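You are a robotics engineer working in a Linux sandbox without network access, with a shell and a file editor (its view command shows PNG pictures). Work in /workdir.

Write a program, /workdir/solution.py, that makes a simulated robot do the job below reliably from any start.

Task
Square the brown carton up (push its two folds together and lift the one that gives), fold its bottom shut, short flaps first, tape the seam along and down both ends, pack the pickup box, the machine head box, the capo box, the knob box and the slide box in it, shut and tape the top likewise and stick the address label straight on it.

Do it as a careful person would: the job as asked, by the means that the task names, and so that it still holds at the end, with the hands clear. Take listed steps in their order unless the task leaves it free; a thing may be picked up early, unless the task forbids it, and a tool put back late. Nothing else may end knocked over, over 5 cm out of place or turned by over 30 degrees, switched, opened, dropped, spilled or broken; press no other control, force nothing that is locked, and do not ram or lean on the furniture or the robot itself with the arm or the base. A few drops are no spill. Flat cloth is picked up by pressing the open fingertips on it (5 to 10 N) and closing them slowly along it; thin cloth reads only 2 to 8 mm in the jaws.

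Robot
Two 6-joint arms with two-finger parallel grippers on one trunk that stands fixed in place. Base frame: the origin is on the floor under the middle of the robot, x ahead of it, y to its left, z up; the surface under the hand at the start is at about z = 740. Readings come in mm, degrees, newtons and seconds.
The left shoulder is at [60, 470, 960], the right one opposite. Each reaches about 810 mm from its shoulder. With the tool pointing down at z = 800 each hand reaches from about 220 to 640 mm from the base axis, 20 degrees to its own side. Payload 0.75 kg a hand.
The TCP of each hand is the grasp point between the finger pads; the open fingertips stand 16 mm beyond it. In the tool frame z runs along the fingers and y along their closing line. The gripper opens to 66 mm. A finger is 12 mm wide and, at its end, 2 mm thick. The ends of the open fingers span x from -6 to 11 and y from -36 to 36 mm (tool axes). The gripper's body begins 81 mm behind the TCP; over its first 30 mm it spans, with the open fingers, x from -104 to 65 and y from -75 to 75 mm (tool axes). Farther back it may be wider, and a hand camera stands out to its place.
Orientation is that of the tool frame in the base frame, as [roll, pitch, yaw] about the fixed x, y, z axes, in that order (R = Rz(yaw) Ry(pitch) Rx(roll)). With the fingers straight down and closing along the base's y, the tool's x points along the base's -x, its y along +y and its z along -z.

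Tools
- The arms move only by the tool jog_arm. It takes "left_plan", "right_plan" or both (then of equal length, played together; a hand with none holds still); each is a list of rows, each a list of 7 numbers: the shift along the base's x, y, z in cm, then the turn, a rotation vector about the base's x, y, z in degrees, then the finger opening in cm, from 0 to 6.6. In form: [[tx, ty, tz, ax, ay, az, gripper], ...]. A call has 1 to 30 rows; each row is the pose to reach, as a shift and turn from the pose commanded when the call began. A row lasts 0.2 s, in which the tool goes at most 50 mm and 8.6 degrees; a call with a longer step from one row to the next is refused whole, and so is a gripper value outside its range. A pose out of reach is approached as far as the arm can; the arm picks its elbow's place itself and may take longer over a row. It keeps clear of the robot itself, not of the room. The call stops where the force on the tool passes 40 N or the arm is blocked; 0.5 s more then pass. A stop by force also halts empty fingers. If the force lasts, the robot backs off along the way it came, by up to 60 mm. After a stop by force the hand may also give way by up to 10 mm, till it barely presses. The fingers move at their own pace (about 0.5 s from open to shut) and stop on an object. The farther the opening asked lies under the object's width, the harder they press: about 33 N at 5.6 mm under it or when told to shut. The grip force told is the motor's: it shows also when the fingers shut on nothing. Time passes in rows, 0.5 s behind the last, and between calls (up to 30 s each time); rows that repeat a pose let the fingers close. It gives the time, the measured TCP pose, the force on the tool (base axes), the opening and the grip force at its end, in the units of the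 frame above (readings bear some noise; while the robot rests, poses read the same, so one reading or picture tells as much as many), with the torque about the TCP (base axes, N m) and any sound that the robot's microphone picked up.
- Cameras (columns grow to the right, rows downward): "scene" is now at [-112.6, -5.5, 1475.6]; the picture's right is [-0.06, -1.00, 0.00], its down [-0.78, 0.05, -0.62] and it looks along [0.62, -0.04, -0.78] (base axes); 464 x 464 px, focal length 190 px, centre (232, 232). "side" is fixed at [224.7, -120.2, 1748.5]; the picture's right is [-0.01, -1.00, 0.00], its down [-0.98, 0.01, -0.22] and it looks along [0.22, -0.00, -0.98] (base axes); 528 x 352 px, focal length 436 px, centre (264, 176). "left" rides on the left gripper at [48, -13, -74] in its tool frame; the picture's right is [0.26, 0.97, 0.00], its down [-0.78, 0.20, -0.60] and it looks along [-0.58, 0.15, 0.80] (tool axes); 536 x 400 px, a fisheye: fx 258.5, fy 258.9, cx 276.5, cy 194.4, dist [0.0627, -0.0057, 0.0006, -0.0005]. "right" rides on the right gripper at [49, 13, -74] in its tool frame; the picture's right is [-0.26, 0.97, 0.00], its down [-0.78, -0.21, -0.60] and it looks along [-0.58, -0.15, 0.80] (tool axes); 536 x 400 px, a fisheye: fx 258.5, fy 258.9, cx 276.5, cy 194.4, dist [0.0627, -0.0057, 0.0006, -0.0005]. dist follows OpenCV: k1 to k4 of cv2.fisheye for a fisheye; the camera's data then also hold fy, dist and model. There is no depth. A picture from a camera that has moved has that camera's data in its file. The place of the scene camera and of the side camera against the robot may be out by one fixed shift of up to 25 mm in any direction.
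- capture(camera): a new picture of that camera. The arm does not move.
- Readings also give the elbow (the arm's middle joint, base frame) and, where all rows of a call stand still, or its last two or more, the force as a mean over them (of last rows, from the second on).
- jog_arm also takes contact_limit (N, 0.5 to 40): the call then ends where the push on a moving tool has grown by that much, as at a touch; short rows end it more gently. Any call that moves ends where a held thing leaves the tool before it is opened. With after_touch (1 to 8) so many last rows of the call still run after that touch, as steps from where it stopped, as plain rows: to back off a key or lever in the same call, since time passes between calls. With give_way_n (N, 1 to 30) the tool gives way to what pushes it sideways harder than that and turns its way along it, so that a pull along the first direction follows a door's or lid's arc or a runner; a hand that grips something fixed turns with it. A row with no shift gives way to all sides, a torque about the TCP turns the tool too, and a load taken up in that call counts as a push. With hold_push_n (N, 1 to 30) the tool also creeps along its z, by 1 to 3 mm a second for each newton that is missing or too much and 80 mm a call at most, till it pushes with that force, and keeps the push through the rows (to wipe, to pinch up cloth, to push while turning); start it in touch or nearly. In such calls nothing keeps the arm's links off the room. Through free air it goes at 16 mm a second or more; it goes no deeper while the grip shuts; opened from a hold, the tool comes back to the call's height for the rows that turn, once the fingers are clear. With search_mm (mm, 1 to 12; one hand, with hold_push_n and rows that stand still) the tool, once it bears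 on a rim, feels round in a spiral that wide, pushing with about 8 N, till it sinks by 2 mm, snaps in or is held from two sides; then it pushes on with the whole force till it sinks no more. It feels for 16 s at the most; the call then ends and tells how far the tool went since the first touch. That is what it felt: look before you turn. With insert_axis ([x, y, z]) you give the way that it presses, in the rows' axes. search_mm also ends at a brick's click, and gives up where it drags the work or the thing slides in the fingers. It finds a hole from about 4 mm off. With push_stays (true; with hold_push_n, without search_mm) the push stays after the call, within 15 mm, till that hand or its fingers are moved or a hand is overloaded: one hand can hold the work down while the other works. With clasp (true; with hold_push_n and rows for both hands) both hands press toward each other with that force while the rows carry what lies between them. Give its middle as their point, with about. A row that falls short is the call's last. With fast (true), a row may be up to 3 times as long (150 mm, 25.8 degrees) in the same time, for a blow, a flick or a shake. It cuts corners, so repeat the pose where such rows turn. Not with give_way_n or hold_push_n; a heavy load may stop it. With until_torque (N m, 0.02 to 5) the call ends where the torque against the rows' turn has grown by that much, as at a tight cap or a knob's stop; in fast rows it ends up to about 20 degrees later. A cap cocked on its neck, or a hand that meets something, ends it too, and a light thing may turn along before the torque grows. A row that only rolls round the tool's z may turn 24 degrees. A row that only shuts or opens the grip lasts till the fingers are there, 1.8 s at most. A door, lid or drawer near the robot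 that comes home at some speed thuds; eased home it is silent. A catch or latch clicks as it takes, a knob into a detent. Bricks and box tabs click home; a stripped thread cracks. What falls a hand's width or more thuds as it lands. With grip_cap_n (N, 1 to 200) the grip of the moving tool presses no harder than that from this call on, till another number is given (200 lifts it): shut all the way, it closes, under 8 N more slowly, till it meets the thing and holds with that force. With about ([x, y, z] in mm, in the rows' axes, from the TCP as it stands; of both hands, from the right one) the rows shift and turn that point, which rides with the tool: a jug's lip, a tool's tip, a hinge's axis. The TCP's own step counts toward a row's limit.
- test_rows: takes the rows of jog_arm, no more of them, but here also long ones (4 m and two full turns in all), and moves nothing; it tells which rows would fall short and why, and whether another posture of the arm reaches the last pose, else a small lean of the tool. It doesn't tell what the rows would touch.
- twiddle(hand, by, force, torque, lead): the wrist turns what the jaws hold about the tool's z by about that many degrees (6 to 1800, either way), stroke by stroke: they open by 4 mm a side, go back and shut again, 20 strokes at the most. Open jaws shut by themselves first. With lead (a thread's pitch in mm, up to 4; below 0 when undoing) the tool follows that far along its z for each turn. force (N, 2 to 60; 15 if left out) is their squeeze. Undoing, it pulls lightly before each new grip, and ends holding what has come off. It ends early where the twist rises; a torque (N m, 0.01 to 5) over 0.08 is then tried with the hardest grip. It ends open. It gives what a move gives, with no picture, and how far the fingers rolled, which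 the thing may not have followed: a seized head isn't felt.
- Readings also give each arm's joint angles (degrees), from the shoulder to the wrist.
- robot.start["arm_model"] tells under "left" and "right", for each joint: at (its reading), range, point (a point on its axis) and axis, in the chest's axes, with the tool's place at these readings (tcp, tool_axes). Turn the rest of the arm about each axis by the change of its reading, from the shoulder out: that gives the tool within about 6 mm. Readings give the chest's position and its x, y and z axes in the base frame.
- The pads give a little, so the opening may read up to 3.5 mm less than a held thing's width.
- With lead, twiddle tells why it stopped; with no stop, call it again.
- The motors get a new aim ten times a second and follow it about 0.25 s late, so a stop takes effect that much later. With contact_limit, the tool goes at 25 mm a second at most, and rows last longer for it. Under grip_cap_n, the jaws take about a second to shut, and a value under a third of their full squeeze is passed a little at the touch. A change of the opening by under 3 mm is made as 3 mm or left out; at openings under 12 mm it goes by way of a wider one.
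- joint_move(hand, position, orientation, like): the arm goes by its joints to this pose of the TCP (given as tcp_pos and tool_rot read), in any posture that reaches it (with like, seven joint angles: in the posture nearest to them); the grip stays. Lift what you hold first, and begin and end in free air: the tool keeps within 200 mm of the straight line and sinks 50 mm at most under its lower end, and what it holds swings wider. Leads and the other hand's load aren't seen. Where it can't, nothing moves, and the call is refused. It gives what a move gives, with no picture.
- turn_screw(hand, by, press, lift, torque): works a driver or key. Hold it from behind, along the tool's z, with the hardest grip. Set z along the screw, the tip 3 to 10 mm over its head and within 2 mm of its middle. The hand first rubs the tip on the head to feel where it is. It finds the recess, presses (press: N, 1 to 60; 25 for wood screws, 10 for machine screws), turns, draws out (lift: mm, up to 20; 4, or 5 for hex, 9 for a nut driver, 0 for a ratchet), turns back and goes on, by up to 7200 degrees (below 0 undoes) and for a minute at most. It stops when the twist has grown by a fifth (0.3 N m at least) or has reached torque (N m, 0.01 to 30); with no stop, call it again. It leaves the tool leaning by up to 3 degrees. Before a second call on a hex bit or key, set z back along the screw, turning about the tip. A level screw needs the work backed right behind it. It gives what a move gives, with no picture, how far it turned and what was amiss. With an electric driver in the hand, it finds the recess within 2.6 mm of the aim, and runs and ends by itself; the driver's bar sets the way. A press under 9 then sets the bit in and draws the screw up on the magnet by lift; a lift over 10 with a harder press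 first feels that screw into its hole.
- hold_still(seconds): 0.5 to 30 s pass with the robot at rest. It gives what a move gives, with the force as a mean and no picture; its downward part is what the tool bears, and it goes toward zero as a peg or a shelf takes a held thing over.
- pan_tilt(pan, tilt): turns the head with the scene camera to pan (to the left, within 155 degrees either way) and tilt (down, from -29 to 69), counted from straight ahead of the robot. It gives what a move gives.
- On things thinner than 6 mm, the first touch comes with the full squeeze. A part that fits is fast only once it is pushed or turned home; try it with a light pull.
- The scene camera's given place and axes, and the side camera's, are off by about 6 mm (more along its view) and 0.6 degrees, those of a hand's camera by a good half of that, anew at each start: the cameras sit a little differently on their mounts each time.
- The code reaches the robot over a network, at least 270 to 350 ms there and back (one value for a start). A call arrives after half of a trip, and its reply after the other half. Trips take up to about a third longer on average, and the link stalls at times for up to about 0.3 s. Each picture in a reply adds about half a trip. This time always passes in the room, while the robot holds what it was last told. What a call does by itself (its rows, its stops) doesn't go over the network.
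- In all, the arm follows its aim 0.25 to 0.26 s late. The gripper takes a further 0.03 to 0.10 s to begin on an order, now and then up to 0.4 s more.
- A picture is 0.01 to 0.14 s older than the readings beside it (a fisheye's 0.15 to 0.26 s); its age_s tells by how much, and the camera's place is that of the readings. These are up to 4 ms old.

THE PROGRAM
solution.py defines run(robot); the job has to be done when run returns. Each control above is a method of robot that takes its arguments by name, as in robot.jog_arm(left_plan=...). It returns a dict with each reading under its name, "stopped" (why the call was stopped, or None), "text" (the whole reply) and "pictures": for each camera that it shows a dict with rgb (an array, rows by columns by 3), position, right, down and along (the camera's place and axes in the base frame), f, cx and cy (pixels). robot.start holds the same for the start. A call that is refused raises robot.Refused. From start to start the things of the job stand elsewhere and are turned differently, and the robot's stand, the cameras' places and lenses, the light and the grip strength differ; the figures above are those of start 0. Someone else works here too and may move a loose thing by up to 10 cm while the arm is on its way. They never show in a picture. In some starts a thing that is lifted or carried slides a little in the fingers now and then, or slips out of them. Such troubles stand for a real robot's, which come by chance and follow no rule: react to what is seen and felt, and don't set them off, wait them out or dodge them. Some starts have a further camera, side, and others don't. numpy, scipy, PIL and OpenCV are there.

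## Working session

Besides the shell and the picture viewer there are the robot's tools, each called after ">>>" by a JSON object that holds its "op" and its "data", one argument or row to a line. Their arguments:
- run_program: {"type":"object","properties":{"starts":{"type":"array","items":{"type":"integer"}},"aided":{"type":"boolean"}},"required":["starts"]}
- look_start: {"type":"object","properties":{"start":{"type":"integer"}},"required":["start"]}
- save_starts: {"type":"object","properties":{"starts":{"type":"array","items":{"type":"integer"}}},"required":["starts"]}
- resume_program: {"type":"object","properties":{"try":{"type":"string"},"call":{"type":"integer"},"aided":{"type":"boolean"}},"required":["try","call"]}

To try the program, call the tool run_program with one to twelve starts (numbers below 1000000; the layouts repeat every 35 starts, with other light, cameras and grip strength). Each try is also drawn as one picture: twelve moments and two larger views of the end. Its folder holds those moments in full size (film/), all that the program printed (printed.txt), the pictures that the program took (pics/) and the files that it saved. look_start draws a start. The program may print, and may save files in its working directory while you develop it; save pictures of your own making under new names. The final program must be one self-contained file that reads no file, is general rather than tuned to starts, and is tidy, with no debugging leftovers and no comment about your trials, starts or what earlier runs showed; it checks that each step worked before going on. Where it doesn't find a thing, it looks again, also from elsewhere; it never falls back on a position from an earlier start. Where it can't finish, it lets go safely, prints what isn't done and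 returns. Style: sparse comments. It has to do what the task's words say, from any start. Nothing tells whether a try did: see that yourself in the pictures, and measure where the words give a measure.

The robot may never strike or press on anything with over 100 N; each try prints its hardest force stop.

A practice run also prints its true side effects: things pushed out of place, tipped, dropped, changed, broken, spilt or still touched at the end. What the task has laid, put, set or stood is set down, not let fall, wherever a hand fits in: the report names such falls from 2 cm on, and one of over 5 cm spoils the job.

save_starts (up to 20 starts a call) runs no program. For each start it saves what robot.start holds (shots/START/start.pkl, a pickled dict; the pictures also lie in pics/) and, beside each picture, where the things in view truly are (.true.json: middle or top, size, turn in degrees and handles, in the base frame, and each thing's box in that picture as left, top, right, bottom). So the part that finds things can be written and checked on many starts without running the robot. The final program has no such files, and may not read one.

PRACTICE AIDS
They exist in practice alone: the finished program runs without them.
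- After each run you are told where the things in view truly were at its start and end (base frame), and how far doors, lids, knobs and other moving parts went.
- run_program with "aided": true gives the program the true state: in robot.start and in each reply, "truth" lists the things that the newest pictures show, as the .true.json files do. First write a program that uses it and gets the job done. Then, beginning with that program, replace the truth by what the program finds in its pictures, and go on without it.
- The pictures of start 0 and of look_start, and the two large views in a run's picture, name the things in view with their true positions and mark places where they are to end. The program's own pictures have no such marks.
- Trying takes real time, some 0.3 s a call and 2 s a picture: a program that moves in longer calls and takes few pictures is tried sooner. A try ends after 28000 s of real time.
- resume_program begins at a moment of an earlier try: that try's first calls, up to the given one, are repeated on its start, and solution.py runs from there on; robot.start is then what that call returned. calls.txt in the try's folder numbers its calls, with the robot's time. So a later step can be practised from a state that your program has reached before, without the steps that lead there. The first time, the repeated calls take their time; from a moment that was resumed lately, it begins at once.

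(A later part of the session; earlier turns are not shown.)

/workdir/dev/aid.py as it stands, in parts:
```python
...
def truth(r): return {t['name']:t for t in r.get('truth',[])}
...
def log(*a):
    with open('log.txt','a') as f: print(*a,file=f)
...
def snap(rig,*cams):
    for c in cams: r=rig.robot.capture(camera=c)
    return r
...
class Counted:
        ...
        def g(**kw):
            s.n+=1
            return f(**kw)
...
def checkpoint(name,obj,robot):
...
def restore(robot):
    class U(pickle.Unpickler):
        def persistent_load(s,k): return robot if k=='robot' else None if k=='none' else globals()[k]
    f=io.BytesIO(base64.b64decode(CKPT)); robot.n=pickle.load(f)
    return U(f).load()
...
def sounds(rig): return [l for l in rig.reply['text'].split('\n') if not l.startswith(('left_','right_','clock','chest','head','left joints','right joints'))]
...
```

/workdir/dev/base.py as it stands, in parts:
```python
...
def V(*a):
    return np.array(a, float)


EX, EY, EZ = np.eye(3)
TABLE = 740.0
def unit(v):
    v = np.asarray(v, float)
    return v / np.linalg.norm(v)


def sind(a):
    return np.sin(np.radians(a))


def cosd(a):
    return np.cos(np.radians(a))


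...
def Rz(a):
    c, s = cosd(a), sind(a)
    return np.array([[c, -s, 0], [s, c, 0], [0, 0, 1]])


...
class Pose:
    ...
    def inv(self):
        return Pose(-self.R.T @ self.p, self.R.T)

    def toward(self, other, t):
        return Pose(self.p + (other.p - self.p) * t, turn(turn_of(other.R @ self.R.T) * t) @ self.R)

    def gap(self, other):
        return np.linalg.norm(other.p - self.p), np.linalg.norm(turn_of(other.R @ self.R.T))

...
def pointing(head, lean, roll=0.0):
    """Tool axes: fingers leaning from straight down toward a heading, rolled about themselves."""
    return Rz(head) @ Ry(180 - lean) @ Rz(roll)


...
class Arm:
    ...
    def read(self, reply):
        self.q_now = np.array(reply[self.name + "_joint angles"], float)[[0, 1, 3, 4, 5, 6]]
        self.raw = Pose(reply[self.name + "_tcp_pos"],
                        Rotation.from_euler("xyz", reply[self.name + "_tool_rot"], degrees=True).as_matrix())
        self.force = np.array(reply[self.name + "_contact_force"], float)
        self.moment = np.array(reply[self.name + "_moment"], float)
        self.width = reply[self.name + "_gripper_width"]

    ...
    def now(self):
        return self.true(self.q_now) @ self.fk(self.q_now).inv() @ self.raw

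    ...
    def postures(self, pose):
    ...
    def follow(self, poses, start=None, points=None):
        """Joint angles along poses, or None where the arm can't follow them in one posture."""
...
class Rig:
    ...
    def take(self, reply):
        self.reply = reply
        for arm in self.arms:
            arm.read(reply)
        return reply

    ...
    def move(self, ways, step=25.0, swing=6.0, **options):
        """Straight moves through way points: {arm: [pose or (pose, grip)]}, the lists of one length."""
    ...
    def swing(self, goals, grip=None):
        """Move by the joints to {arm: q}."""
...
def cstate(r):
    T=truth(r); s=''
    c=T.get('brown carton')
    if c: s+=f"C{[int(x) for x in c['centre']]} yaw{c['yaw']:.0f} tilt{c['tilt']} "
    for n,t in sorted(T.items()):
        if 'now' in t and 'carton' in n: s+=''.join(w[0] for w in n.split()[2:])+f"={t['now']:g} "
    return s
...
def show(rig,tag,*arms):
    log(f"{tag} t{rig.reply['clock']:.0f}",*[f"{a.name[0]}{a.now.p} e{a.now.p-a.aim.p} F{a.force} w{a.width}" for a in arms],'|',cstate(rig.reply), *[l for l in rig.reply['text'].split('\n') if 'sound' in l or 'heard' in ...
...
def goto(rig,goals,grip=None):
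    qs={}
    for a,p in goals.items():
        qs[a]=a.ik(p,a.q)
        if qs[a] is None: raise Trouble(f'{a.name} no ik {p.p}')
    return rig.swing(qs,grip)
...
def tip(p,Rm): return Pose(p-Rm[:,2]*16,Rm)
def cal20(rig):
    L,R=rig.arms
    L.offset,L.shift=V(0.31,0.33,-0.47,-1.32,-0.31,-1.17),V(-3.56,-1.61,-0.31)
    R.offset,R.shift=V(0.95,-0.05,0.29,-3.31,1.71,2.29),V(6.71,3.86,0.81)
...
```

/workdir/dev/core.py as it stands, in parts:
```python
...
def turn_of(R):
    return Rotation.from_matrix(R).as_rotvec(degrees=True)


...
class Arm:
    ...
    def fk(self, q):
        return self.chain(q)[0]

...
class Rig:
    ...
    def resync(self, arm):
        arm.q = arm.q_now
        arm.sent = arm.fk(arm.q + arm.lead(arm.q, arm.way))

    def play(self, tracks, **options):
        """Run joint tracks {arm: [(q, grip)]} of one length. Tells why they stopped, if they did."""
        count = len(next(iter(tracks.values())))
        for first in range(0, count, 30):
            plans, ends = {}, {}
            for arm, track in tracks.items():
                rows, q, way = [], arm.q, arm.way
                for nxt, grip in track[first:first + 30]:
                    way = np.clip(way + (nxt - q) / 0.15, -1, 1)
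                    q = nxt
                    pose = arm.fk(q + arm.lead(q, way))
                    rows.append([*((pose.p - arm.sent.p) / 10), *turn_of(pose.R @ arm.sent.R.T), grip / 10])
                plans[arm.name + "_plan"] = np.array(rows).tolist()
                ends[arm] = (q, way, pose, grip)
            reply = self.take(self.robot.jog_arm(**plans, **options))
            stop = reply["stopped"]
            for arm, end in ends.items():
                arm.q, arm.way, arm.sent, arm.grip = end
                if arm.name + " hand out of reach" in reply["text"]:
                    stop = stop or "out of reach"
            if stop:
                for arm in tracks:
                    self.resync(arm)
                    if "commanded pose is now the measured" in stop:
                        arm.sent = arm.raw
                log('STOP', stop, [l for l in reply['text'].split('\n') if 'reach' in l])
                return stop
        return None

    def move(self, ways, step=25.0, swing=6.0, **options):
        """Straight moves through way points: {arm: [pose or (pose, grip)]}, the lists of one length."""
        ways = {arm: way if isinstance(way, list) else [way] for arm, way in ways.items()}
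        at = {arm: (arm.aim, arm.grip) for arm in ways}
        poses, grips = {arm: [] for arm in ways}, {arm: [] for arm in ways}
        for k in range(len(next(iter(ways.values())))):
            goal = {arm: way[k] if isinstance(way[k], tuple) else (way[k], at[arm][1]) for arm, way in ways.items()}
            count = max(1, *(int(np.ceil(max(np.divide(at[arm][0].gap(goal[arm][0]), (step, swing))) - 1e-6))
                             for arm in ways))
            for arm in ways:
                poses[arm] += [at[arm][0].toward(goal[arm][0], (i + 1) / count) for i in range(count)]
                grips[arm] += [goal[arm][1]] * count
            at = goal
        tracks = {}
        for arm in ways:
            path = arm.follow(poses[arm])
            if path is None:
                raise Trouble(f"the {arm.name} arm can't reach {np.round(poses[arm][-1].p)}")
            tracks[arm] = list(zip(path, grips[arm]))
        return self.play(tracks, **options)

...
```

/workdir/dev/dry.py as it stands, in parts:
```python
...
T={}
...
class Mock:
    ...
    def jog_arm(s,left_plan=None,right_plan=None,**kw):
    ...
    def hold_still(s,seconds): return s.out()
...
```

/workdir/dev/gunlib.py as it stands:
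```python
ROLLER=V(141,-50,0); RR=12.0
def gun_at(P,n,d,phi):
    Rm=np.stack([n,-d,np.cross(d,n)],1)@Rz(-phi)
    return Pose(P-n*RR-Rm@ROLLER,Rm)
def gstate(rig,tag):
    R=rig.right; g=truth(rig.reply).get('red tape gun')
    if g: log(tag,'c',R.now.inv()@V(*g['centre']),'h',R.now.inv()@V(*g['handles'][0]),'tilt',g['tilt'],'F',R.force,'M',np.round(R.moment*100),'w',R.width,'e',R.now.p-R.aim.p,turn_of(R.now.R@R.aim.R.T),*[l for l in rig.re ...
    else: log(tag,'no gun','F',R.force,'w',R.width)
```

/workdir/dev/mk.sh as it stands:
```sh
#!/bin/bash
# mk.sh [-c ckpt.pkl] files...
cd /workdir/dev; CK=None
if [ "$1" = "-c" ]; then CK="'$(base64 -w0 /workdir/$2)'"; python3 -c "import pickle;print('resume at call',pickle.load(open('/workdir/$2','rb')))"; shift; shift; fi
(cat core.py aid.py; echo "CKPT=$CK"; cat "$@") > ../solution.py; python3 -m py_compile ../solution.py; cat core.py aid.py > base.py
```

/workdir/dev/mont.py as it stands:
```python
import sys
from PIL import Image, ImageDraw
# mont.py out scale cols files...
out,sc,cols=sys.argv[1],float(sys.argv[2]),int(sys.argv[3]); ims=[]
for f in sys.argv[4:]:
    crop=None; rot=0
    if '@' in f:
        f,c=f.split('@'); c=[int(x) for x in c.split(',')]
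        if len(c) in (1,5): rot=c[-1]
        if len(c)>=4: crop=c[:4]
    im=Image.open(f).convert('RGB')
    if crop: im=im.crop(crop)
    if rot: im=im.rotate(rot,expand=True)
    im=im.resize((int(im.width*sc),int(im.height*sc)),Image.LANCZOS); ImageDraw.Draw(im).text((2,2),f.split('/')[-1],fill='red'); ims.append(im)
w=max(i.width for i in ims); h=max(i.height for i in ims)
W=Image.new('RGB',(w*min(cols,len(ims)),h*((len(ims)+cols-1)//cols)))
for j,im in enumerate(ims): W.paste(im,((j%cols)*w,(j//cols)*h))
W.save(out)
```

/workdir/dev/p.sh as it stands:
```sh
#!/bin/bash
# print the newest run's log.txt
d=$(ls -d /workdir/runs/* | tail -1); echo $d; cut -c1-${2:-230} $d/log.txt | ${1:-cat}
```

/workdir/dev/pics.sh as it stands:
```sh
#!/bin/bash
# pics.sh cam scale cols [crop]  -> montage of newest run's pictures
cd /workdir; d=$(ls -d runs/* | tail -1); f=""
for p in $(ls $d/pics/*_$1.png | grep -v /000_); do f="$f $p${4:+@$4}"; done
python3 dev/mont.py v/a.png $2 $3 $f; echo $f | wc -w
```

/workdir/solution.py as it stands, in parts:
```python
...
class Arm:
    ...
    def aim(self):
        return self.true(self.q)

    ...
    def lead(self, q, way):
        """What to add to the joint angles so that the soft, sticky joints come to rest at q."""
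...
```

>>> {"op": "resume_program", "data": {
  "try": "runs/017_start20",
  "call": 15,
  "aided": true
}}

```text
start 20: the program ran to its end; ended at 48 s after 12 calls; force stops 0; side effects: pc gun is still touched; picture: runs/018_start20/film.png
truly, at the start (base frame, mm): brown carton middle [449.0, -114.0, 742.0], turned -72.0 degrees; pickup box middle [465.0, 287.0, 759.0], turned 102.0 degrees; brown carton inside top [407.0, -128.0, 823.0], turned -72.0 degrees; machine head box middle [428.0, 164.0, 756.0], turned 68.0 degrees; capo box middle [327.0, 122.0, 753.0], turned 124.0 degrees; knob box middle [588.0, 58.0, 754.0], turned -26.0 degrees; slide box middle [621.0, -58.0, 756.0], turned -55.0 degrees; address label middle [580.0, 274.0, 815.0], turned -99.0 degrees; brown carton left bottom flap middle [353.0, -104.0, 748.0], turned to 0.0 degrees (shut 90.0, open 0.0); brown carton front bottom flap middle [362.0, -143.0, 742.0], turned to 0.0 degrees (shut 90.0, open 0.0); brown carton left wall middle [436.0, -76.0, 748.0], turned to 2.0 degrees (shut 90.0, open 0.0); brown carton back bottom flap middle [413.0, -295.0, 751.0], turned to 0.0 degrees (shut 90.0, open 0.0); brown carton back wall middle [499.0, -266.0, 751.0], turned to 178.0 degrees (shut 90.0, open 0.0); brown carton left top flap middle [519.0, -49.0, 748.0], turned to 0.0 degrees (shut 90.0, open 0.0); brown carton front top flap middle [536.0, -86.0, 742.0], turned to 0.0 degrees (shut 90.0, open 0.0); brown carton back top flap middle [586.0, -237.0, 751.0], turned to 0.0 degrees (shut 90.0, open 0.0)
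truly, at the end (base frame, mm): pickup box middle [465.0, 287.0, 759.0], turned 102.0 degrees; brown carton inside top [407.0, -128.0, 823.0], turned -72.0 degrees; machine head box middle [428.0, 164.0, 756.0], turned 68.0 degrees; capo box middle [327.0, 122.0, 753.0], turned 124.0 degrees; knob box middle [588.0, 58.0, 754.0], turned -26.0 degrees; slide box middle [621.0, -58.0, 756.0], turned -55.0 degrees; address label middle [580.0, 274.0, 815.0], turned -99.0 degrees; brown carton left wall middle [436.0, -76.0, 748.0], turned to 2.0 degrees (shut 90.0, open 0.0); red tape gun middle [490.0, -236.0, 954.0], turned -70.0 degrees; brown carton front top flap middle [536.0, -86.0, 742.0], turned to -0.0 degrees (shut 90.0, open 0.0); brown carton left top flap middle [519.0, -49.0, 748.0], turned to 0.0 degrees (shut 90.0, open 0.0); brown carton left bottom flap middle [353.0, -104.0, 748.0], turned to 0.0 degrees (shut 90.0, open 0.0); brown carton front bottom flap middle [362.0, -143.0, 742.0], turned to -0.0 degrees (shut 90.0, open 0.0); brown carton back wall middle [499.0, -266.0, 751.0], turned to 178.0 degrees (shut 90.0, open 0.0); brown carton back top flap middle [586.0, -237.0, 751.0], turned to 0.0 degrees (shut 90.0, open 0.0); brown carton back bottom flap middle [413.0, -295.0, 751.0], turned to 0.0 degrees (shut 90.0, open 0.0)
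truly, parts that move: brown carton left bottom flap turns from 90 (shut) to 0 (open) degrees: 0 at the start, 0 to 0 on the way, 0 at the end; brown carton front bottom flap turns from 90 (shut) to 0 (open) degrees: 0 at the start, 0 to 0 on the way, -0 at the end; brown carton left wall turns from 90 (shut) to 0 (open) degrees: 2 at the start, 2 to 2 on the way, 2 at the end; brown carton back bottom flap turns from 90 (shut) to 0 (open) degrees: 0 at the start, 0 to 0 on the way, 0 at the end; brown carton back wall turns from 90 (shut) to 0 (open) degrees: 178 at the start, 178 to 178 on the way, 178 at the end; brown carton left top flap turns from 90 (shut) to 0 (open) degrees: 0 at the start, 0 to 0 on the way, 0 at the end; brown carton front top flap turns from 90 (shut) to 0 (open) degrees: 0 at the start, 0 to 0 on the way, -0 at the end; brown carton back top flap turns from 90 (shut) to 0 (open) degrees: 0 at the start, 0 to 0 on the way, 0 at the end
```

```bash
cd /workdir; dev/p.sh; d=$(ls -d runs/* | tail -1); python3 dev/mont.py v/a.png 1.5 4 $(ls $d/pics/*left.png | tail -3 | sed 's/$/@136,100,436,340,180/') $(ls $d/pics/*side.png | tail -1)@228,110,528,350
```

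```text
/workdir/runs/018_start20
[-54.1 -19.   21.6] [ 0.8  0.  -0.6]
h5 c [-13.7  16.6  57.6] h [ 40.4   0.2 -18.9] tilt 91 F [ 5.   3.4 -6. ] M [19. 26. -9.] w 21.7 e [ 2.3 -1.7  1.2] [ 0.2 -0.4 -0.4]
h-5 c [-13.5  17.4  57.1] h [ 40.9   0.5 -20.1] tilt 91 F [ 0.1  0.5 -0.2] M [-4. 19. -9.] w 21.7 e [ 2.9 -0.2  3. ] [-0.1 -0.7 -0.1]
h-15 c [-13.5  16.6  57. ] h [ 40.9   0.1 -19.9] tilt 91 F [-0.2  1.4  6.7] M [-43.   4. -11.] w 21.7 e [ 5.  -0.1 11.4] [-0.7 -1.6  1. ]
h-25 c [-13.5  18.4  54.8] h [ 41.4  -1.6 -19.9] tilt 91 F [-0.5  1.8 11.8] M [-69. -17.  -6.] w 22.0 e [ 8.   1.6 16.2] [-1.3 -2.3  2. ]
s210 c [-12.1  21.2  54.6] h [ 41.7  -3.8 -20.5] tilt 92 F [-1.6 -3.2  5.7] M [-81. -29.  10.] w 22.6 e [ 8.4 -3.4 12. ] [-1.6 -1.9  1.2]
[]
s190 c [-12.   22.4  53.8] h [ 40.8  -4.6 -20.8] tilt 93 F [-0.6 -4.6  6.3] M [-81. -34.   9.] w 22.7 e [ 7.7 -3.7 11.7] [-1.6 -2.   1.3]
[]
s160 c [-11.3  22.6  53.6] h [ 40.8  -4.5 -21.4] tilt 94 F [-2.7 -5.1  6.1] M [-76. -33.   6.] w 22.7 e [ 7.9 -3.2 12.3] [-1.6 -1.7  0.9]
[]
up c [-12.7  17.9  57.3] h [ 39.4  -0.8 -19.6] tilt 92 F [ 0.7 -1.1 -6.7] M [24. 10.  4.] w 21.7 e [ 1.8 -1.5  1.8] [ 0.2 -0.4 -0.5]
[]
CHECKPOINT b 27
```

View /workdir/v/a.png

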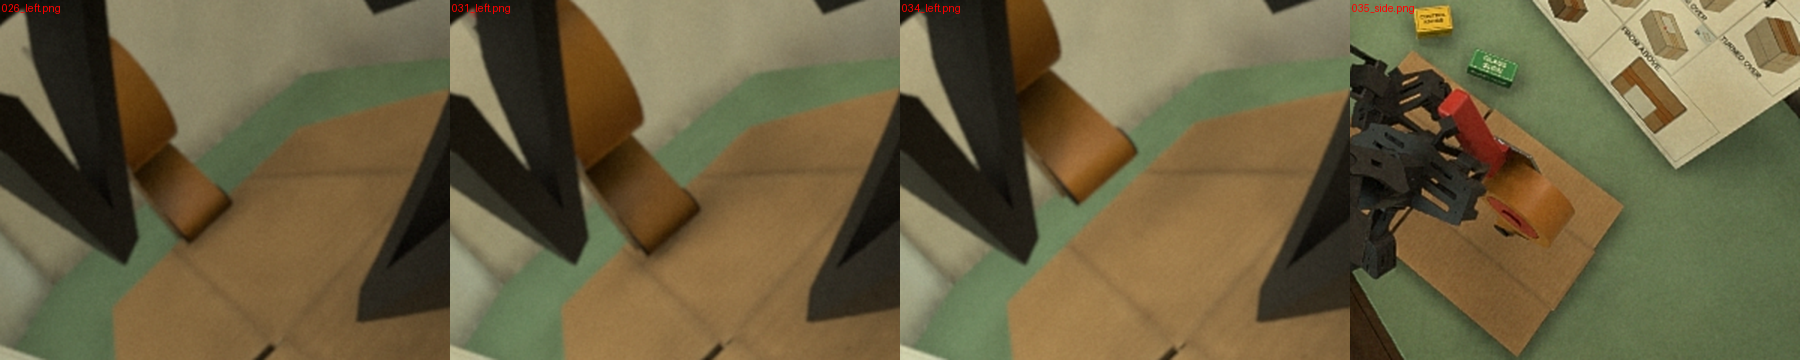

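```bash
cd /workdir/dev; cat > an7.py <<'E'
from base import *
import base,pickle
exec(open('gunlib.py').read())
st=pickle.load(open('../shots/20/start.pkl','rb')); R=Arm('right',st)
u=Rz(-72)@EX; c=V(449,-114,752)
hold=Pose(V(-54,-19,21.6),pointing(0,54))
for s in (60,160):
  for hd in range(0,360,30):
    d=Rz(hd)@EX; o=''
    for phi in (-60,-40,-20,0,20,40,60):
        q=R.postures(gun_at(c+u*s,-EZ,d,phi)@hold); o+=''.join('+' if x[4]>0 else '-' for x in q).ljust(3,'.')
    print(s,hd,o)
E
python3 an7.py
```

```text
60 0 .........+..+-.+..+-.
60 30 .........+-.+-.+..+-.
60 60 ......+-.+-.+-.+-.+-.
60 90 ...+-.+-.+-.+-.+-.+-.
60 120 +-.+-.+-....+-.+-.+-.
60 150 +-.+-.+-.+-.+-.+-....
60 180 +-.+..+-.+-.+-.......
60 210 +-.+-.+-.+-..........
60 240 +-.+..+-.............
60 270 +..+.................
60 300 .....................
60 330 .....................
160 0 .........+..+-.+-.+-.
160 30 .........+-.+-.+..+-.
160 60 ......+-.+-.+-.+-.+-.
160 90 +-.+-.+-.+-.+-.+-.+-.
160 120 +-.+-.+-.+-.+-.+-.+-.
160 150 +-.+-.+-.+-.+-.+-....
160 180 +-.+-.+-.+-..........
160 210 +-.+..+-.+-..........
160 240 +-.+..+-.............
160 270 ...+.................
160 300 .....................
160 330 ............+..+..+..
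```

```bash
cd /workdir/dev; cat >> gunlib.py <<'E'
def held(rig):
    R=rig.right; g=truth(rig.reply)['red tape gun']; T=R.now.inv(); a,b=T@V(*g['centre']),T@V(*g['handles'][0])
    d=a-b; d[1]=0; x=unit(d); Rm=np.stack([x,np.cross(np.cross(x,EY),x),np.cross(x,EY)],1)
    return Pose(b+x*93.5+EY*18.4,Rm).inv()
E
cat >> aid.py <<'E'
def dense(poses,step=25,swing=6):
    out=[poses[0]]
    for a,b in zip(poses,poses[1:]):
        n=max(1,int(np.ceil(max(np.divide(a.gap(b),(step,swing))))))
        out+=[a.toward(b,(i+1)/n) for i in range(n)]
    return out
def start_for(arm,poses):
    ok=[q for q in arm.postures(poses[0]) if arm.follow(dense(poses),q) is not None]
    return min(ok,key=lambda q:np.abs(q-arm.q).max(),default=None)
E
cat > e12.py <<'E'
u=Rz(-72)@EX; c=V(449,-114,752.5)
def run(robot):
    robot=Counted(robot); rig=restore(robot); L,R=rig.arms
    hold=held(rig)
    for hd in (108,100,90,80,70,60,120,130):
        d=Rz(hd)@EX; P=c+u*200
        at=lambda s,h,phi: gun_at(P+d*s+EZ*h,-EZ,d,phi)@hold
        q=start_for(R,[at(0,80,40),at(0,-20,44),at(0,-20,20),at(10,-20,0),at(20,-20,-20),at(80,-20,-20),at(80,40,-20)])
        if q is not None: break
    log(hd,q)
    rig.move({R:R.aim+EZ*80}); rig.swing({R:q}); gstate(rig,'over')
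    for h in (20,5,-5,-15):
        rig.move({R:at(0,h,42)},step=5); gstate(rig,f'h{h}')
    snap(rig,'left')
    checkpoint('c',rig,robot)
    for s,phi in ((0,30),(3,15),(8,0),(20,-20),(50,-20),(80,-20)):
        rig.move({R:at(s,-15,phi)},step=8,swing=2.5); gstate(rig,f's{s}'); log(sounds(rig))
    snap(rig,'left')
    rig.move({R:at(80,40,-20)},step=5); gstate(rig,'up'); log(sounds(rig)); snap(rig,'left','side')
    checkpoint('b',rig,robot)
E
./mk.sh -c runs/017_start20/ck_a.pkl gunlib.py e12.py; python3 dry.py; cat /tmp/dry/log.txt | head -1
```

```text
resume at call 15
130 NoneTraceback (most recent call last):
  File "/workdir/dev/dry.py", line 47, in <module>
    m=Mock(); M['run'](m); print('dry ok, clock',round(m.last['clock']))
              ~~~~~~~~^^^
  File "/workdir/solution.py", line 461, in run
    rig.move({R:R.aim+EZ*80}); rig.swing({R:q}); gstate(rig,'over')
                               ~~~~~~~~~^^^^^^^
  File "/workdir/solution.py", line 289, in swing
    probe = [arm.fk(arm.q + (q - arm.q) * t) for t in np.linspace(0, 1, 13)]
                             ~~^~~~~~~
TypeError: unsupported operand type(s) for -: 'NoneType' and 'float'
```

```bash
cd /workdir/dev; python3 - <<'E'
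s=open('e12.py').read()
s=s.replace("at(10,-20,0),at(20,-20,-20),at(80,-20,-20),at(80,40,-20)","at(10,-20,10),at(80,-20,10),at(80,40,10)").replace("(108,100,90,80,70,60,120,130)","(108,120,100,130,140,90,80,70,60)")
s=s.replace("((0,30),(3,15),(8,0),(20,-20),(50,-20),(80,-20))","((0,30),(5,20),(20,10),(50,10),(80,10))").replace("at(80,40,-20)","at(80,40,10)")
open('e12.py','w').write(s)
E
./mk.sh -c runs/017_start20/ck_a.pkl gunlib.py e12.py; python3 dry.py; cat /tmp/dry/log.txt | head -1
```

```text
resume at call 15
dry ok, clock 64
108 [ -18.2   16.5   99.6 -119.3  -66.4  -51.2]
```

>>> {"op": "resume_program", "data": {
  "try": "runs/017_start20",
  "call": 15,
  "aided": true
}}

```text
start 20: the program ran to its end; ended at 66 s after 17 calls; force stops 0; side effects: pc gun is still touched; picture: runs/019_start20/film.png
truly, at the start (base frame, mm): brown carton middle [449.0, -114.0, 742.0], turned -72.0 degrees; pickup box middle [465.0, 287.0, 759.0], turned 102.0 degrees; brown carton inside top [407.0, -128.0, 823.0], turned -72.0 degrees; machine head box middle [428.0, 164.0, 756.0], turned 68.0 degrees; capo box middle [327.0, 122.0, 753.0], turned 124.0 degrees; knob box middle [588.0, 58.0, 754.0], turned -26.0 degrees; slide box middle [621.0, -58.0, 756.0], turned -55.0 degrees; address label middle [580.0, 274.0, 815.0], turned -99.0 degrees; brown carton left bottom flap middle [353.0, -104.0, 748.0], turned to 0.0 degrees (shut 90.0, open 0.0); brown carton front bottom flap middle [362.0, -143.0, 742.0], turned to 0.0 degrees (shut 90.0, open 0.0); brown carton left wall middle [436.0, -76.0, 748.0], turned to 2.0 degrees (shut 90.0, open 0.0); brown carton back bottom flap middle [413.0, -295.0, 751.0], turned to 0.0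 degrees (shut 90.0, open 0.0); brown carton back wall middle [499.0, -266.0, 751.0], turned to 178.0 degrees (shut 90.0, open 0.0); brown carton left top flap middle [519.0, -49.0, 748.0], turned to 0.0 degrees (shut 90.0, open 0.0); brown carton front top flap middle [536.0, -86.0, 742.0], turned to 0.0 degrees (shut 90.0, open 0.0); brown carton back top flap middle [586.0, -237.0, 751.0], turned to 0.0 degrees (shut 90.0, open 0.0)
truly, at the end (base frame, mm): pickup box middle [465.0, 287.0, 759.0], turned 102.0 degrees; brown carton inside top [407.0, -128.0, 823.0], turned -72.0 degrees; machine head box middle [428.0, 164.0, 756.0], turned 68.0 degrees; capo box middle [327.0, 122.0, 753.0], turned 124.0 degrees; knob box middle [588.0, 58.0, 754.0], turned -26.0 degrees; slide box middle [621.0, -58.0, 756.0], turned -55.0 degrees; address label middle [580.0, 274.0, 815.0], turned -99.0 degrees; brown carton left wall middle [436.0, -76.0, 748.0], turned to 2.0 degrees (shut 90.0, open 0.0); red tape gun middle [509.0, -298.0, 934.0], turned 111.0 degrees; brown carton front top flap middle [536.0, -86.0, 742.0], turned to 0.0 degrees (shut 90.0, open 0.0); brown carton left top flap middle [519.0, -49.0, 748.0], turned to 0.0 degrees (shut 90.0, open 0.0); brown carton left bottom flap middle [353.0, -104.0, 748.0], turned to 0.0 degrees (shut 90.0, open 0.0); brown carton front bottom flap middle [362.0, -143.0, 742.0], turned to 0.0 degrees (shut 90.0, open 0.0); brown carton back wall middle [499.0, -266.0, 751.0], turned to 178.0 degrees (shut 90.0, open 0.0); brown carton back top flap middle [586.0, -237.0, 751.0], turned to 0.0 degrees (shut 90.0, open 0.0); brown carton back bottom flap middle [413.0, -295.0, 751.0], turned to 0.0 degrees (shut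 90.0, open 0.0)
truly, parts that move: brown carton left bottom flap turns from 90 (shut) to 0 (open) degrees: 0 at the start, 0 to 0 on the way, 0 at the end; brown carton front bottom flap turns from 90 (shut) to 0 (open) degrees: 0 at the start, 0 to 0 on the way, 0 at the end; brown carton left wall turns from 90 (shut) to 0 (open) degrees: 2 at the start, 2 to 2 on the way, 2 at the end; brown carton back bottom flap turns from 90 (shut) to 0 (open) degrees: 0 at the start, 0 to 0 on the way, 0 at the end; brown carton back wall turns from 90 (shut) to 0 (open) degrees: 178 at the start, 178 to 178 on the way, 178 at the end; brown carton left top flap turns from 90 (shut) to 0 (open) degrees: 0 at the start, 0 to 0 on the way, 0 at the end; brown carton front top flap turns from 90 (shut) to 0 (open) degrees: 0 at the start, 0 to 0 on the way, 0 at the end; brown carton back top flap turns from 90 (shut) to 0 (open) degrees: 0 at the start, 0 to 0 on the way, 0 at the end
```

```bash
cd /workdir; dev/p.sh; d=$(ls -d runs/* | tail -1); python3 dev/mont.py v/a.png 1.5 4 $(ls $d/pics/*left.png | tail -3 | sed 's/$/@136,100,436,340,180/') $(ls $d/pics/*side.png | tail -1)@228,110,528,350
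```

```text
/workdir/runs/019_start20
108 [ -18.2   16.5   99.6 -119.3  -66.4  -51.2]
over c [-13.3  17.5  56.5] h [ 40.9   1.  -19.1] tilt 90 F [ 0.5  0.6 -2.8] M [-16.   1.  -7.] w 21.7 e [-1.  -1.2 -1.5] [-0.2 -0.1  1.3]
h20 c [-13.3  18.1  56.2] h [ 41.    0.7 -19.2] tilt 90 F [-0.1 -0.1 -2. ] M [-10.   7.  15.] w 21.7 e [-0.4 -1.1 -1.8] [-0.2 -0.5  1. ]
h5 c [-13.3  18.3  56.2] h [ 40.9   0.8 -19.2] tilt 90 F [ 0.4 -0.5 -1.8] M [-15.   9.  14.] w 21.7 e [-0.4 -2.  -1.7] [-0.2 -0.5  1. ]
h-5 c [-13.2  17.6  56.4] h [ 41.5   0.8 -20.1] tilt 90 F [-0.1 -0.8  1. ] M [19. 18. 12.] w 21.7 e [ 0.5 -1.9  0.7] [ 0.3 -0.4  0.6]
h-15 c [-13.2  16.9  56.5] h [ 41.4   1.  -19.4] tilt 90 F [-0.1 -0.6  3.1] M [73. 24. 13.] w 21.7 e [ 2.5 -1.2  5.8] [ 1.3 -0.1 -0.4]
CHECKPOINT c 23
s0 c [-13.2  16.5  57. ] h [ 41.    1.9 -19.5] tilt 90 F [ 4.2 -1.8  0.1] M [49. 26. 12.] w 21.9 e [ 1.8 -0.7  5.8] [ 1.  -0.4 -0.1]
[]
s5 c [-13.2  16.2  56.9] h [ 41.5   1.8 -19.5] tilt 91 F [ 4.7 -1.2  1.3] M [49. 32. 12.] w 21.9 e [ 2.9 -0.5  7.7] [ 0.9 -0.8 -0.1]
[]
s20 c [-13.8  15.8  57.3] h [ 40.6   1.9 -19.4] tilt 91 F [3.9 0.  1.8] M [45. 10.  1.] w 21.9 e [ 3.2 -1.5  9.9] [ 0.9 -1.2 -0.6]
[]
s50 c [-13.2  15.4  57. ] h [ 41.    1.5 -19.9] tilt 91 F [ 4.7 -0.5  2.7] M [38. 26.  6.] w 21.9 e [ 2.9 -2.5 11.1] [ 0.9 -1.6 -0.4]
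[]
s80 c [-13.4  15.7  57.4] h [ 41.2   1.7 -19.2] tilt 91 F [ 1.7 -0.3  3.2] M [41. 36.  7.] w 21.9 e [ 2.3 -1.  11.7] [ 1.  -1.3 -0.2]
[]
up c [-13.6  16.1  57.7] h [ 40.8   1.4 -18.9] tilt 89 F [ 1.   0.  -7.1] M [ 3.  5. -3.] w 21.8 e [ 0.6 -2.4 -1.3] [-0.4  0.2  0.1]
[]
CHECKPOINT b 32
```

View /workdir/v/a.png

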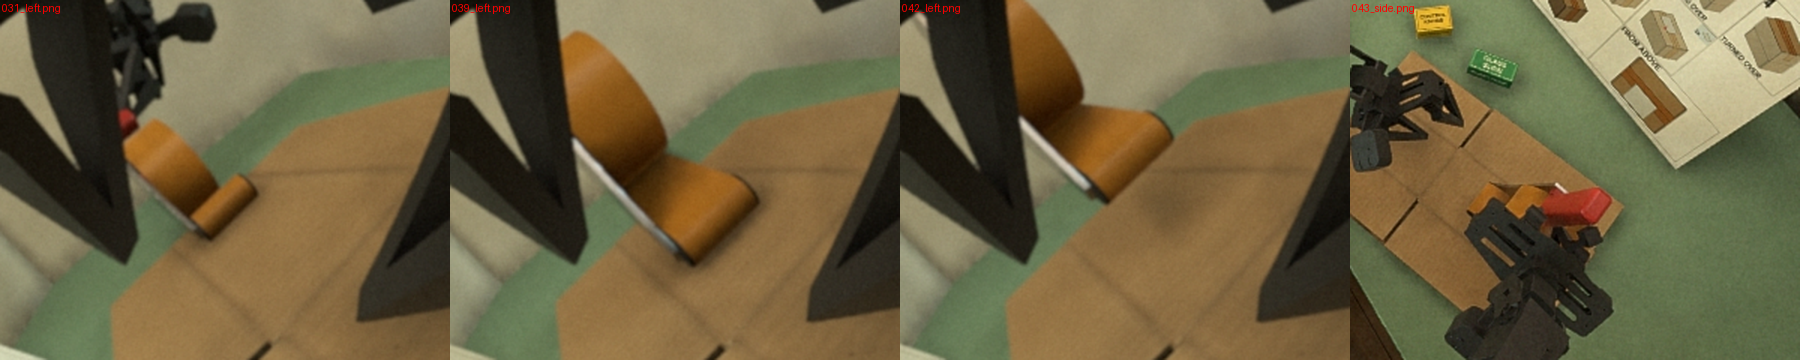

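```bash
cd /workdir/dev; cat > e12.py <<'E'
u=Rz(-72)@EX; v=Rz(-72)@EY; c=V(449,-114,752.5)
def run(robot):
    robot=Counted(robot); rig=restore(robot); L,R=rig.arms
    hold=held(rig)
    rig.move({L:L.aim+EZ*60}); goto(rig,{L:Pose(V(350,400,1000),pointing(-20,20))})
    rig.move({R:R.aim+EZ*60})
    for name,P,d,phi,ln in (('end',c-u*40+v*35-EZ*3,-v,-10,120),('flap',c+u*260-v*112,-u,-25,140),('back',c+u*100,-u,-25,-100)):
        at=lambda s,h: gun_at(P+d*s+EZ*h,-EZ,d,phi)@hold
        q=start_for(R,[at(0,80),at(0,-20),at(ln,-20),at(ln,60)]); log(name,q)
        rig.swing({R:q})
        rig.move({R:[at(0,10)]}); rig.move({R:at(0,-18)},step=4); rig.take(robot.hold_still(seconds=2)); gstate(rig,'press')
        rig.move({R:at(ln,-18)},step=5); gstate(rig,'drawn'); log(sounds(rig))
        rig.move({R:at(ln,50)},step=5); gstate(rig,'up'); log(cstate(rig.reply)); snap(rig,'side','scene')
E
./mk.sh -c runs/017_start20/ck_a.pkl gunlib.py e12.py; python3 dry.py; cat /tmp/dry/log.txt | grep -v ' c \[' | head
```

```text
resume at call 15Traceback (most recent call last):
  File "/workdir/dev/dry.py", line 47, in <module>
    m=Mock(); M['run'](m); print('dry ok, clock',round(m.last['clock']))
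              ~~~~~~~~^^^
  File "/workdir/solution.py", line 455, in run
    rig.move({L:L.aim+EZ*60}); goto(rig,{L:Pose(V(350,400,1000),pointing(-20,20))})
    ~~~~~~~~^^^^^^^^^^^^^^^^^
  File "/workdir/solution.py", line 283, in move
    return self.play(tracks, **options)
           ~~~~~~~~~^^^^^^^^^^^^^^^^^^^
  File "/workdir/solution.py", line 249, in play
    reply = self.take(self.robot.jog_arm(**plans, **options))
                      ~~~~~~~~~~~~~~~~~~^^^^^^^^^^^^^^^^^^^^
  File "/workdir/solution.py", line 385, in g
    return f(**kw)
  File "/workdir/dev/dry.py", line 35, in jog_arm
    if (d>50 or an>8.6) and not kw.get('fast'): raise Refused(f'{h} step {d:.0f} {an:.1f}')
                                                ^^^^^^^^^^^^^^^^^^^^^^^^^^^^^^^^^^^^^^^^^^^
Refused: left step 56 2.3
cat: /tmp/dry/log.txt: No such file or directory
```

```bash
cd /workdir/dev; cat > /tmp/t.py <<'E'
import runpy,numpy as np
M=runpy.run_path('/workdir/solution.py'); G=M['run'].__globals__
class R: start=None; Refused=None
rig=G['restore'](G['Counted'](R())); L=rig.left
print(L.q,L.q_now,L.sent.p,L.aim.p,L.way,L.trim,L.lead(L.q,L.way),L.postures(L.aim+G['EZ']*20))
E
python3 /tmp/t.py
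```

```text
[ 53.2  59.4  51.4  -2.7  22.9 -65.8] [ 53.5  60.2  50.8  -4.   22.3 -65. ] [ 491.5 -105.1  828.9] [ 485.8 -103.6  816.5] [ 1.  1. -1. -1. -1. -1.] [0. 0. 0. 0. 0. 0.] [ 0.2 -0.4 -0.9 -0.1 -0.5 -0.3] [array([ 53.2,  57.4,  51.4,  -2.4,  24.9, -66.2])]
```

```bash
cd /workdir/dev; python3 - <<'E'
s=open('core.py').read()
a=s.index('    def play(self'); b=s.index('    def move(self')
s=s[:a]+'''    def play(self, tracks, **options):
        """Run joint tracks {arm: [(q, grip)]} of one length. Tells why they stopped, if they did."""
        last, steps = {arm: (arm.q, arm.way, arm.sent, arm.grip) for arm in tracks}, []
        for goals in zip(*tracks.values()):
            step = {}
            for arm, (q, grip) in zip(tracks, goals):
                way = np.clip(last[arm][1] + (q - last[arm][0]) / 0.15, -1, 1)
                step[arm] = (q, way, arm.fk(q + arm.lead(q, way)), grip)
            parts = int(max(max(np.divide(last[arm][2].gap(step[arm][2]), (48, 8.3))) for arm in tracks)) + 1
            steps += [{arm: (q, way, last[arm][2].toward(pose, (i + 1) / parts), grip)
                       for arm, (q, way, pose, grip) in step.items()} for i in range(parts)]
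            last = step
        for first in range(0, len(steps), 30):
            batch = steps[first:first + 30]
            plans = {arm.name + "_plan": [[*((pose.p - arm.sent.p) / 10).tolist(),
                                           *turn_of(pose.R @ arm.sent.R.T).tolist(), float(grip) / 10]
                                          for _, _, pose, grip in (step[arm] for step in batch)] for arm in tracks}
            reply = self.take(self.robot.jog_arm(**plans, **options))
            stop = reply["stopped"]
            for arm in tracks:
                arm.q, arm.way, arm.sent, arm.grip = batch[-1][arm]
                if arm.name + " hand out of reach" in reply["text"]:
                    stop = stop or "out of reach"
            if stop:
                for arm in tracks:
                    self.resync(arm)
                    if "commanded pose is now the measured" in stop:
                        arm.sent = arm.raw
                log('STOP', stop, [l for l in reply['text'].split('\\n') if 'reach' in l])
                return stop
        return None

'''+s[b:]
open('core.py','w').write(s)
E
./mk.sh -c runs/017_start20/ck_a.pkl gunlib.py e12.py; python3 dry.py; cat /tmp/dry/log.txt | grep -v ' c \[' | head
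```

```text
resume at call 15
dry ok, clock 92
end [31.2 27.4 62.4 36.4 72.1 93.8]
['']
C[449, -114, 742] yaw-72 tilt0 btf=0 bw=178 fbf=0 ftf=0 lbf=0 ltf=0 lw=2 
flap [ 36.8 -20.9 126.1 142.4 -54.2  28.6]
['']
C[449, -114, 742] yaw-72 tilt0 btf=0 bw=178 fbf=0 ftf=0 lbf=0 ltf=0 lw=2 
back [ 52.6  11.7  89.7 140.7 -67.4  39. ]
['']
C[449, -114, 742] yaw-72 tilt0 btf=0 bw=178 fbf=0 ftf=0 lbf=0 ltf=0 lw=2 
```

>>> {"op": "resume_program", "data": {
  "try": "runs/017_start20",
  "call": 15,
  "aided": true
}}

```text
start 20: the program ran to its end; ended at 102 s after 27 calls; force stops 0; side effects: pc gun is still touched; picture: runs/020_start20/film.png
truly, at the start (base frame, mm): brown carton middle [449.0, -114.0, 742.0], turned -72.0 degrees; pickup box middle [465.0, 287.0, 759.0], turned 102.0 degrees; brown carton inside top [407.0, -128.0, 823.0], turned -72.0 degrees; machine head box middle [428.0, 164.0, 756.0], turned 68.0 degrees; capo box middle [327.0, 122.0, 753.0], turned 124.0 degrees; knob box middle [588.0, 58.0, 754.0], turned -26.0 degrees; slide box middle [621.0, -58.0, 756.0], turned -55.0 degrees; address label middle [580.0, 274.0, 815.0], turned -99.0 degrees; brown carton left bottom flap middle [353.0, -104.0, 748.0], turned to 0.0 degrees (shut 90.0, open 0.0); brown carton front bottom flap middle [362.0, -143.0, 742.0], turned to 0.0 degrees (shut 90.0, open 0.0); brown carton left wall middle [436.0, -76.0, 748.0], turned to 2.0 degrees (shut 90.0, open 0.0); brown carton back bottom flap middle [413.0, -295.0, 751.0], turned to 0.0 degrees (shut 90.0, open 0.0); brown carton back wall middle [499.0, -266.0, 751.0], turned to 178.0 degrees (shut 90.0, open 0.0); brown carton left top flap middle [519.0, -49.0,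 748.0], turned to 0.0 degrees (shut 90.0, open 0.0); brown carton front top flap middle [536.0, -86.0, 742.0], turned to 0.0 degrees (shut 90.0, open 0.0); brown carton back top flap middle [586.0, -237.0, 751.0], turned to 0.0 degrees (shut 90.0, open 0.0)
truly, at the end (base frame, mm): pickup box middle [465.0, 287.0, 759.0], turned 102.0 degrees; brown carton inside top [407.0, -128.0, 823.0], turned -72.0 degrees; machine head box middle [428.0, 164.0, 756.0], turned 68.0 degrees; capo box middle [327.0, 122.0, 753.0], turned 124.0 degrees; knob box middle [588.0, 58.0, 754.0], turned -26.0 degrees; slide box middle [621.0, -58.0, 756.0], turned -55.0 degrees; address label middle [580.0, 274.0, 815.0], turned -99.0 degrees; red tape gun middle [503.0, -289.0, 964.0], turned -75.0 degrees; brown carton back wall middle [499.0, -266.0, 751.0], turned to 178.0 degrees (shut 90.0, open 0.0); brown carton back bottom flap middle [413.0, -295.0, 751.0], turned to 0.4 degrees (shut 90.0, open 0.0); brown carton back top flap middle [586.0, -237.0, 751.0], turned to 0.0 degrees (shut 90.0, open 0.0); brown carton front bottom flap middle [362.0, -143.0, 742.0], turned to 0.0 degrees (shut 90.0, open 0.0); brown carton left wall middle [437.0, -76.0, 748.0], turned to 2.0 degrees (shut 90.0, open 0.0); brown carton front top flap middle [536.0, -86.0, 742.0], turned to 0.1 degrees (shut 90.0, open 0.0); brown carton left bottom flap middle [354.0, -104.0, 748.0], turned to 0.3 degrees (shut 90.0, open 0.0); brown carton left top flap middle [520.0, -49.0, 748.0], turned to 0.0 degrees (shut 90.0, open 0.0)
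truly, parts that move: brown carton left bottom flap turns from 90 (shut) to 0 (open) degrees: 0 at the start, 0 to 0.3 on the way, 0.3 at the end; brown carton front bottom flap turns from 90 (shut) to 0 (open) degrees: 0 at the start, 0 to 0 on the way, 0 at the end; brown carton left wall turns from 90 (shut) to 0 (open) degrees: 2 at the start, 2 to 2 on the way, 2 at the end; brown carton back bottom flap turns from 90 (shut) to 0 (open) degrees: 0 at the start, 0 to 0.5 on the way, 0.4 at the end; brown carton back wall turns from 90 (shut) to 0 (open) degrees: 178 at the start, 178 to 178 on the way, 178 at the end; brown carton left top flap turns from 90 (shut) to 0 (open) degrees: 0 at the start, 0 to 0 on the way, 0 at the end; brown carton front top flap turns from 90 (shut) to 0 (open) degrees: 0 at the start, 0 to 0.1 on the way, 0.1 at the end; brown carton back top flap turns from 90 (shut) to 0 (open) degrees: 0 at the start, 0 to 0 on the way, 0 at the end
```

```bash
cd /workdir; dev/p.sh; dev/pics.sh side 1.8 3 180,110,460,350
```

```text
/workdir/runs/020_start20
end [31.2 27.4 62.4 36.4 72.1 93.8]
STOP out of reach ["right hand out of reach, approached as far as the arm can: row 14 (row 14: the arm can't take that pose from this posture; short by 6.0 mm and 2.0 degrees)"]
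press c [-14.8  16.7  57.5] h [ 40.6   0.6 -18.9] tilt 91 F [ 2.1  0.5 15.7] M [-14.  33.   8.] w 21.7 e [ 3.   8.8 19.2] [ 2.2 -1.2 -0.5]
drawn c [-14.   16.4  57.4] h [ 40.8   1.2 -18.8] tilt 90 F [4.5 2.9 7.2] M [  8. -11.   7.] w 21.7 e [ 5.7  6.4 19.4] [ 2.  -2.6  0.1]
[]
up c [-14.3  17.   57.3] h [ 40.6   1.3 -18.1] tilt 89 F [ 0.   1.  -6.7] M [-1.  6. -7.] w 21.7 e [1.1 3.6 0.4] [-0.4 -0.4  0.3]
bbf=0 btf=0 bw=178 fbf=0 ftf=0.1 lbf=0.3 ltf=0 lw=2 
flap [ 36.8 -20.9 126.1 142.4 -54.2  28.6]
press c [-13.9  17.3  55.8] h [ 42.2  -0.1 -19.4] tilt 91 F [-0.4  1.2 12.7] M [-39. -12. -10.] w 21.7 e [ 2.6  4.  12.6] [-0.  -2.1  1.5]
drawn c [-12.3  21.3  54.4] h [ 42.1  -3.6 -19.9] tilt 92 F [-1.  -5.3  7.2] M [-77. -23.   7.] w 22.6 e [ 3.9  2.7 11.1] [-0.4 -1.7  1.3]
[]
up c [-13.4  18.   56.8] h [ 41.3   0.2 -18.9] tilt 90 F [ 0.5 -0.3 -6.8] M [24. 10.  7.] w 21.7 e [-3.   2.8  1.5] [ 1.  -0.1 -0.3]
bbf=0.5 btf=0 bw=178 fbf=0 ftf=0.1 lbf=0.3 ltf=0 lw=2 
back [ 52.6  11.7  89.7 140.7 -67.4  39. ]
press c [-14.4  17.4  55.8] h [ 41.8  -0.4 -19.2] tilt 91 F [-0.6  1.1 12.4] M [-43.  -2. -13.] w 21.7 e [ 3.8  1.5 17.9] [ 0.3 -2.3  1.2]
drawn c [-13.5  17.5  56.4] h [ 41.8   0.  -18.6] tilt 91 F [3.2 4.1 4.6] M [-15.  -4.  -6.] w 21.7 e [ 1.1  3.3 16.1] [ 0.6 -2.1  1. ]
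[]
up c [-14.1  17.4  56.3] h [ 42.2  -0.7 -18.5] tilt 89 F [ 1.1  0.7 -7.5] M [21.  6.  8.] w 21.7 e [-2.1  0.1  0.8] [ 0.8  0.2 -0.4]
bbf=0.4 btf=0 bw=178 fbf=0 ftf=0.1 lbf=0.3 ltf=0 lw=2 
3
```

View /workdir/v/a.png

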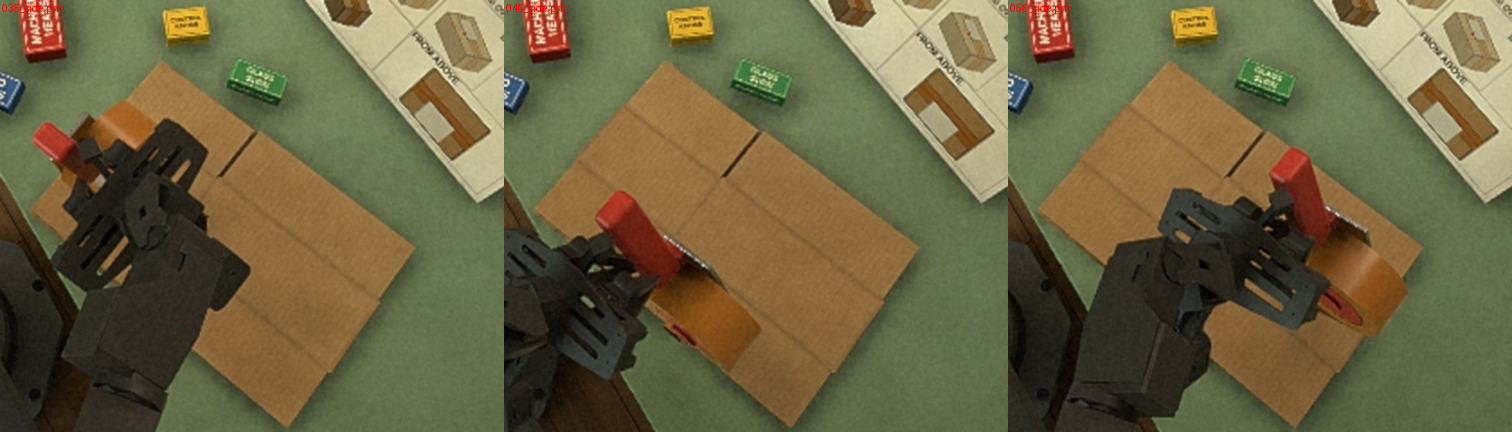

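```bash
cd /workdir/dev; cat > e9.py <<'E'
def geo(rig):
    T=truth(rig.reply); c=T['brown carton']; yaw=c['yaw']; u=Rz(yaw)@EX; c0=V(*c['centre']); c0[2]=TABLE+3.3
    return yaw,u,Rz(yaw)@EY,c0-120*u,c0+120*u,T['brown carton left wall']['now']
def run(robot):
    robot=Counted(robot); rig=restore(robot); L,R=rig.arms; cal20(rig)
    rig.move({R:R.aim+Rz(-70)@EX*50},step=5); show(rig,'rest')
    yaw,u,v,A,B,th0=geo(rig)
    def corner(th,deep,lean=None):
        C=B+163*(cosd(th)*u+sind(th)*EZ); lean=min(55,90-th*0.5) if lean is None else lean
        Rm=pointing(yaw+180,lean,90); return tip(C+Rm[:,2]*deep,Rm)
    rig.move({R:[R.aim+EZ*60,(corner(th0,-30),45),corner(th0,15)]}); show(rig,'cradle',L,R)
    for th in (50,60,70,80,90): rig.move({R:corner(th,24)+(-EZ*(th-50)*0.2)},step=6); show(rig,f'th{th}',R)
    rig.move({L:L.aim+(-u*30+EZ*60)}); goto(rig,{L:Pose(V(350,350,1000),pointing(-20,20))}); show(rig,'left off',R)
    snap(rig,'side')
    checkpoint('b',rig,robot)
    now=90
    for top in (120,140,160):
        yaw,u,v,A,B,th0=geo(rig)
        deep=lambda th: 22/np.tan(np.radians(th/2))+10
        rig.move({R:[corner(th,deep(th)) for th in np.arange(now,top+1,10)]},step=6); show(rig,f'top{top}',R)
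        rig.move({R:[corner(th,deep(th)-12) for th in np.arange(top,top-71,-10)]},step=8); show(rig,f'  back',R)
        rig.move({R:corner(top-70,-30)}); show(rig,f'  off')
        rig.take(robot.hold_still(seconds=10)); show(rig,f'  wait')
        now=round(geo(rig)[5]/10)*10
        checkpoint(f't{top}',rig,robot)
E
./mk.sh -c runs/012_start20/ck_a.pkl e9.py; python3 dry.py
```

```text
resume at call 69
dry ok, clock 222
```

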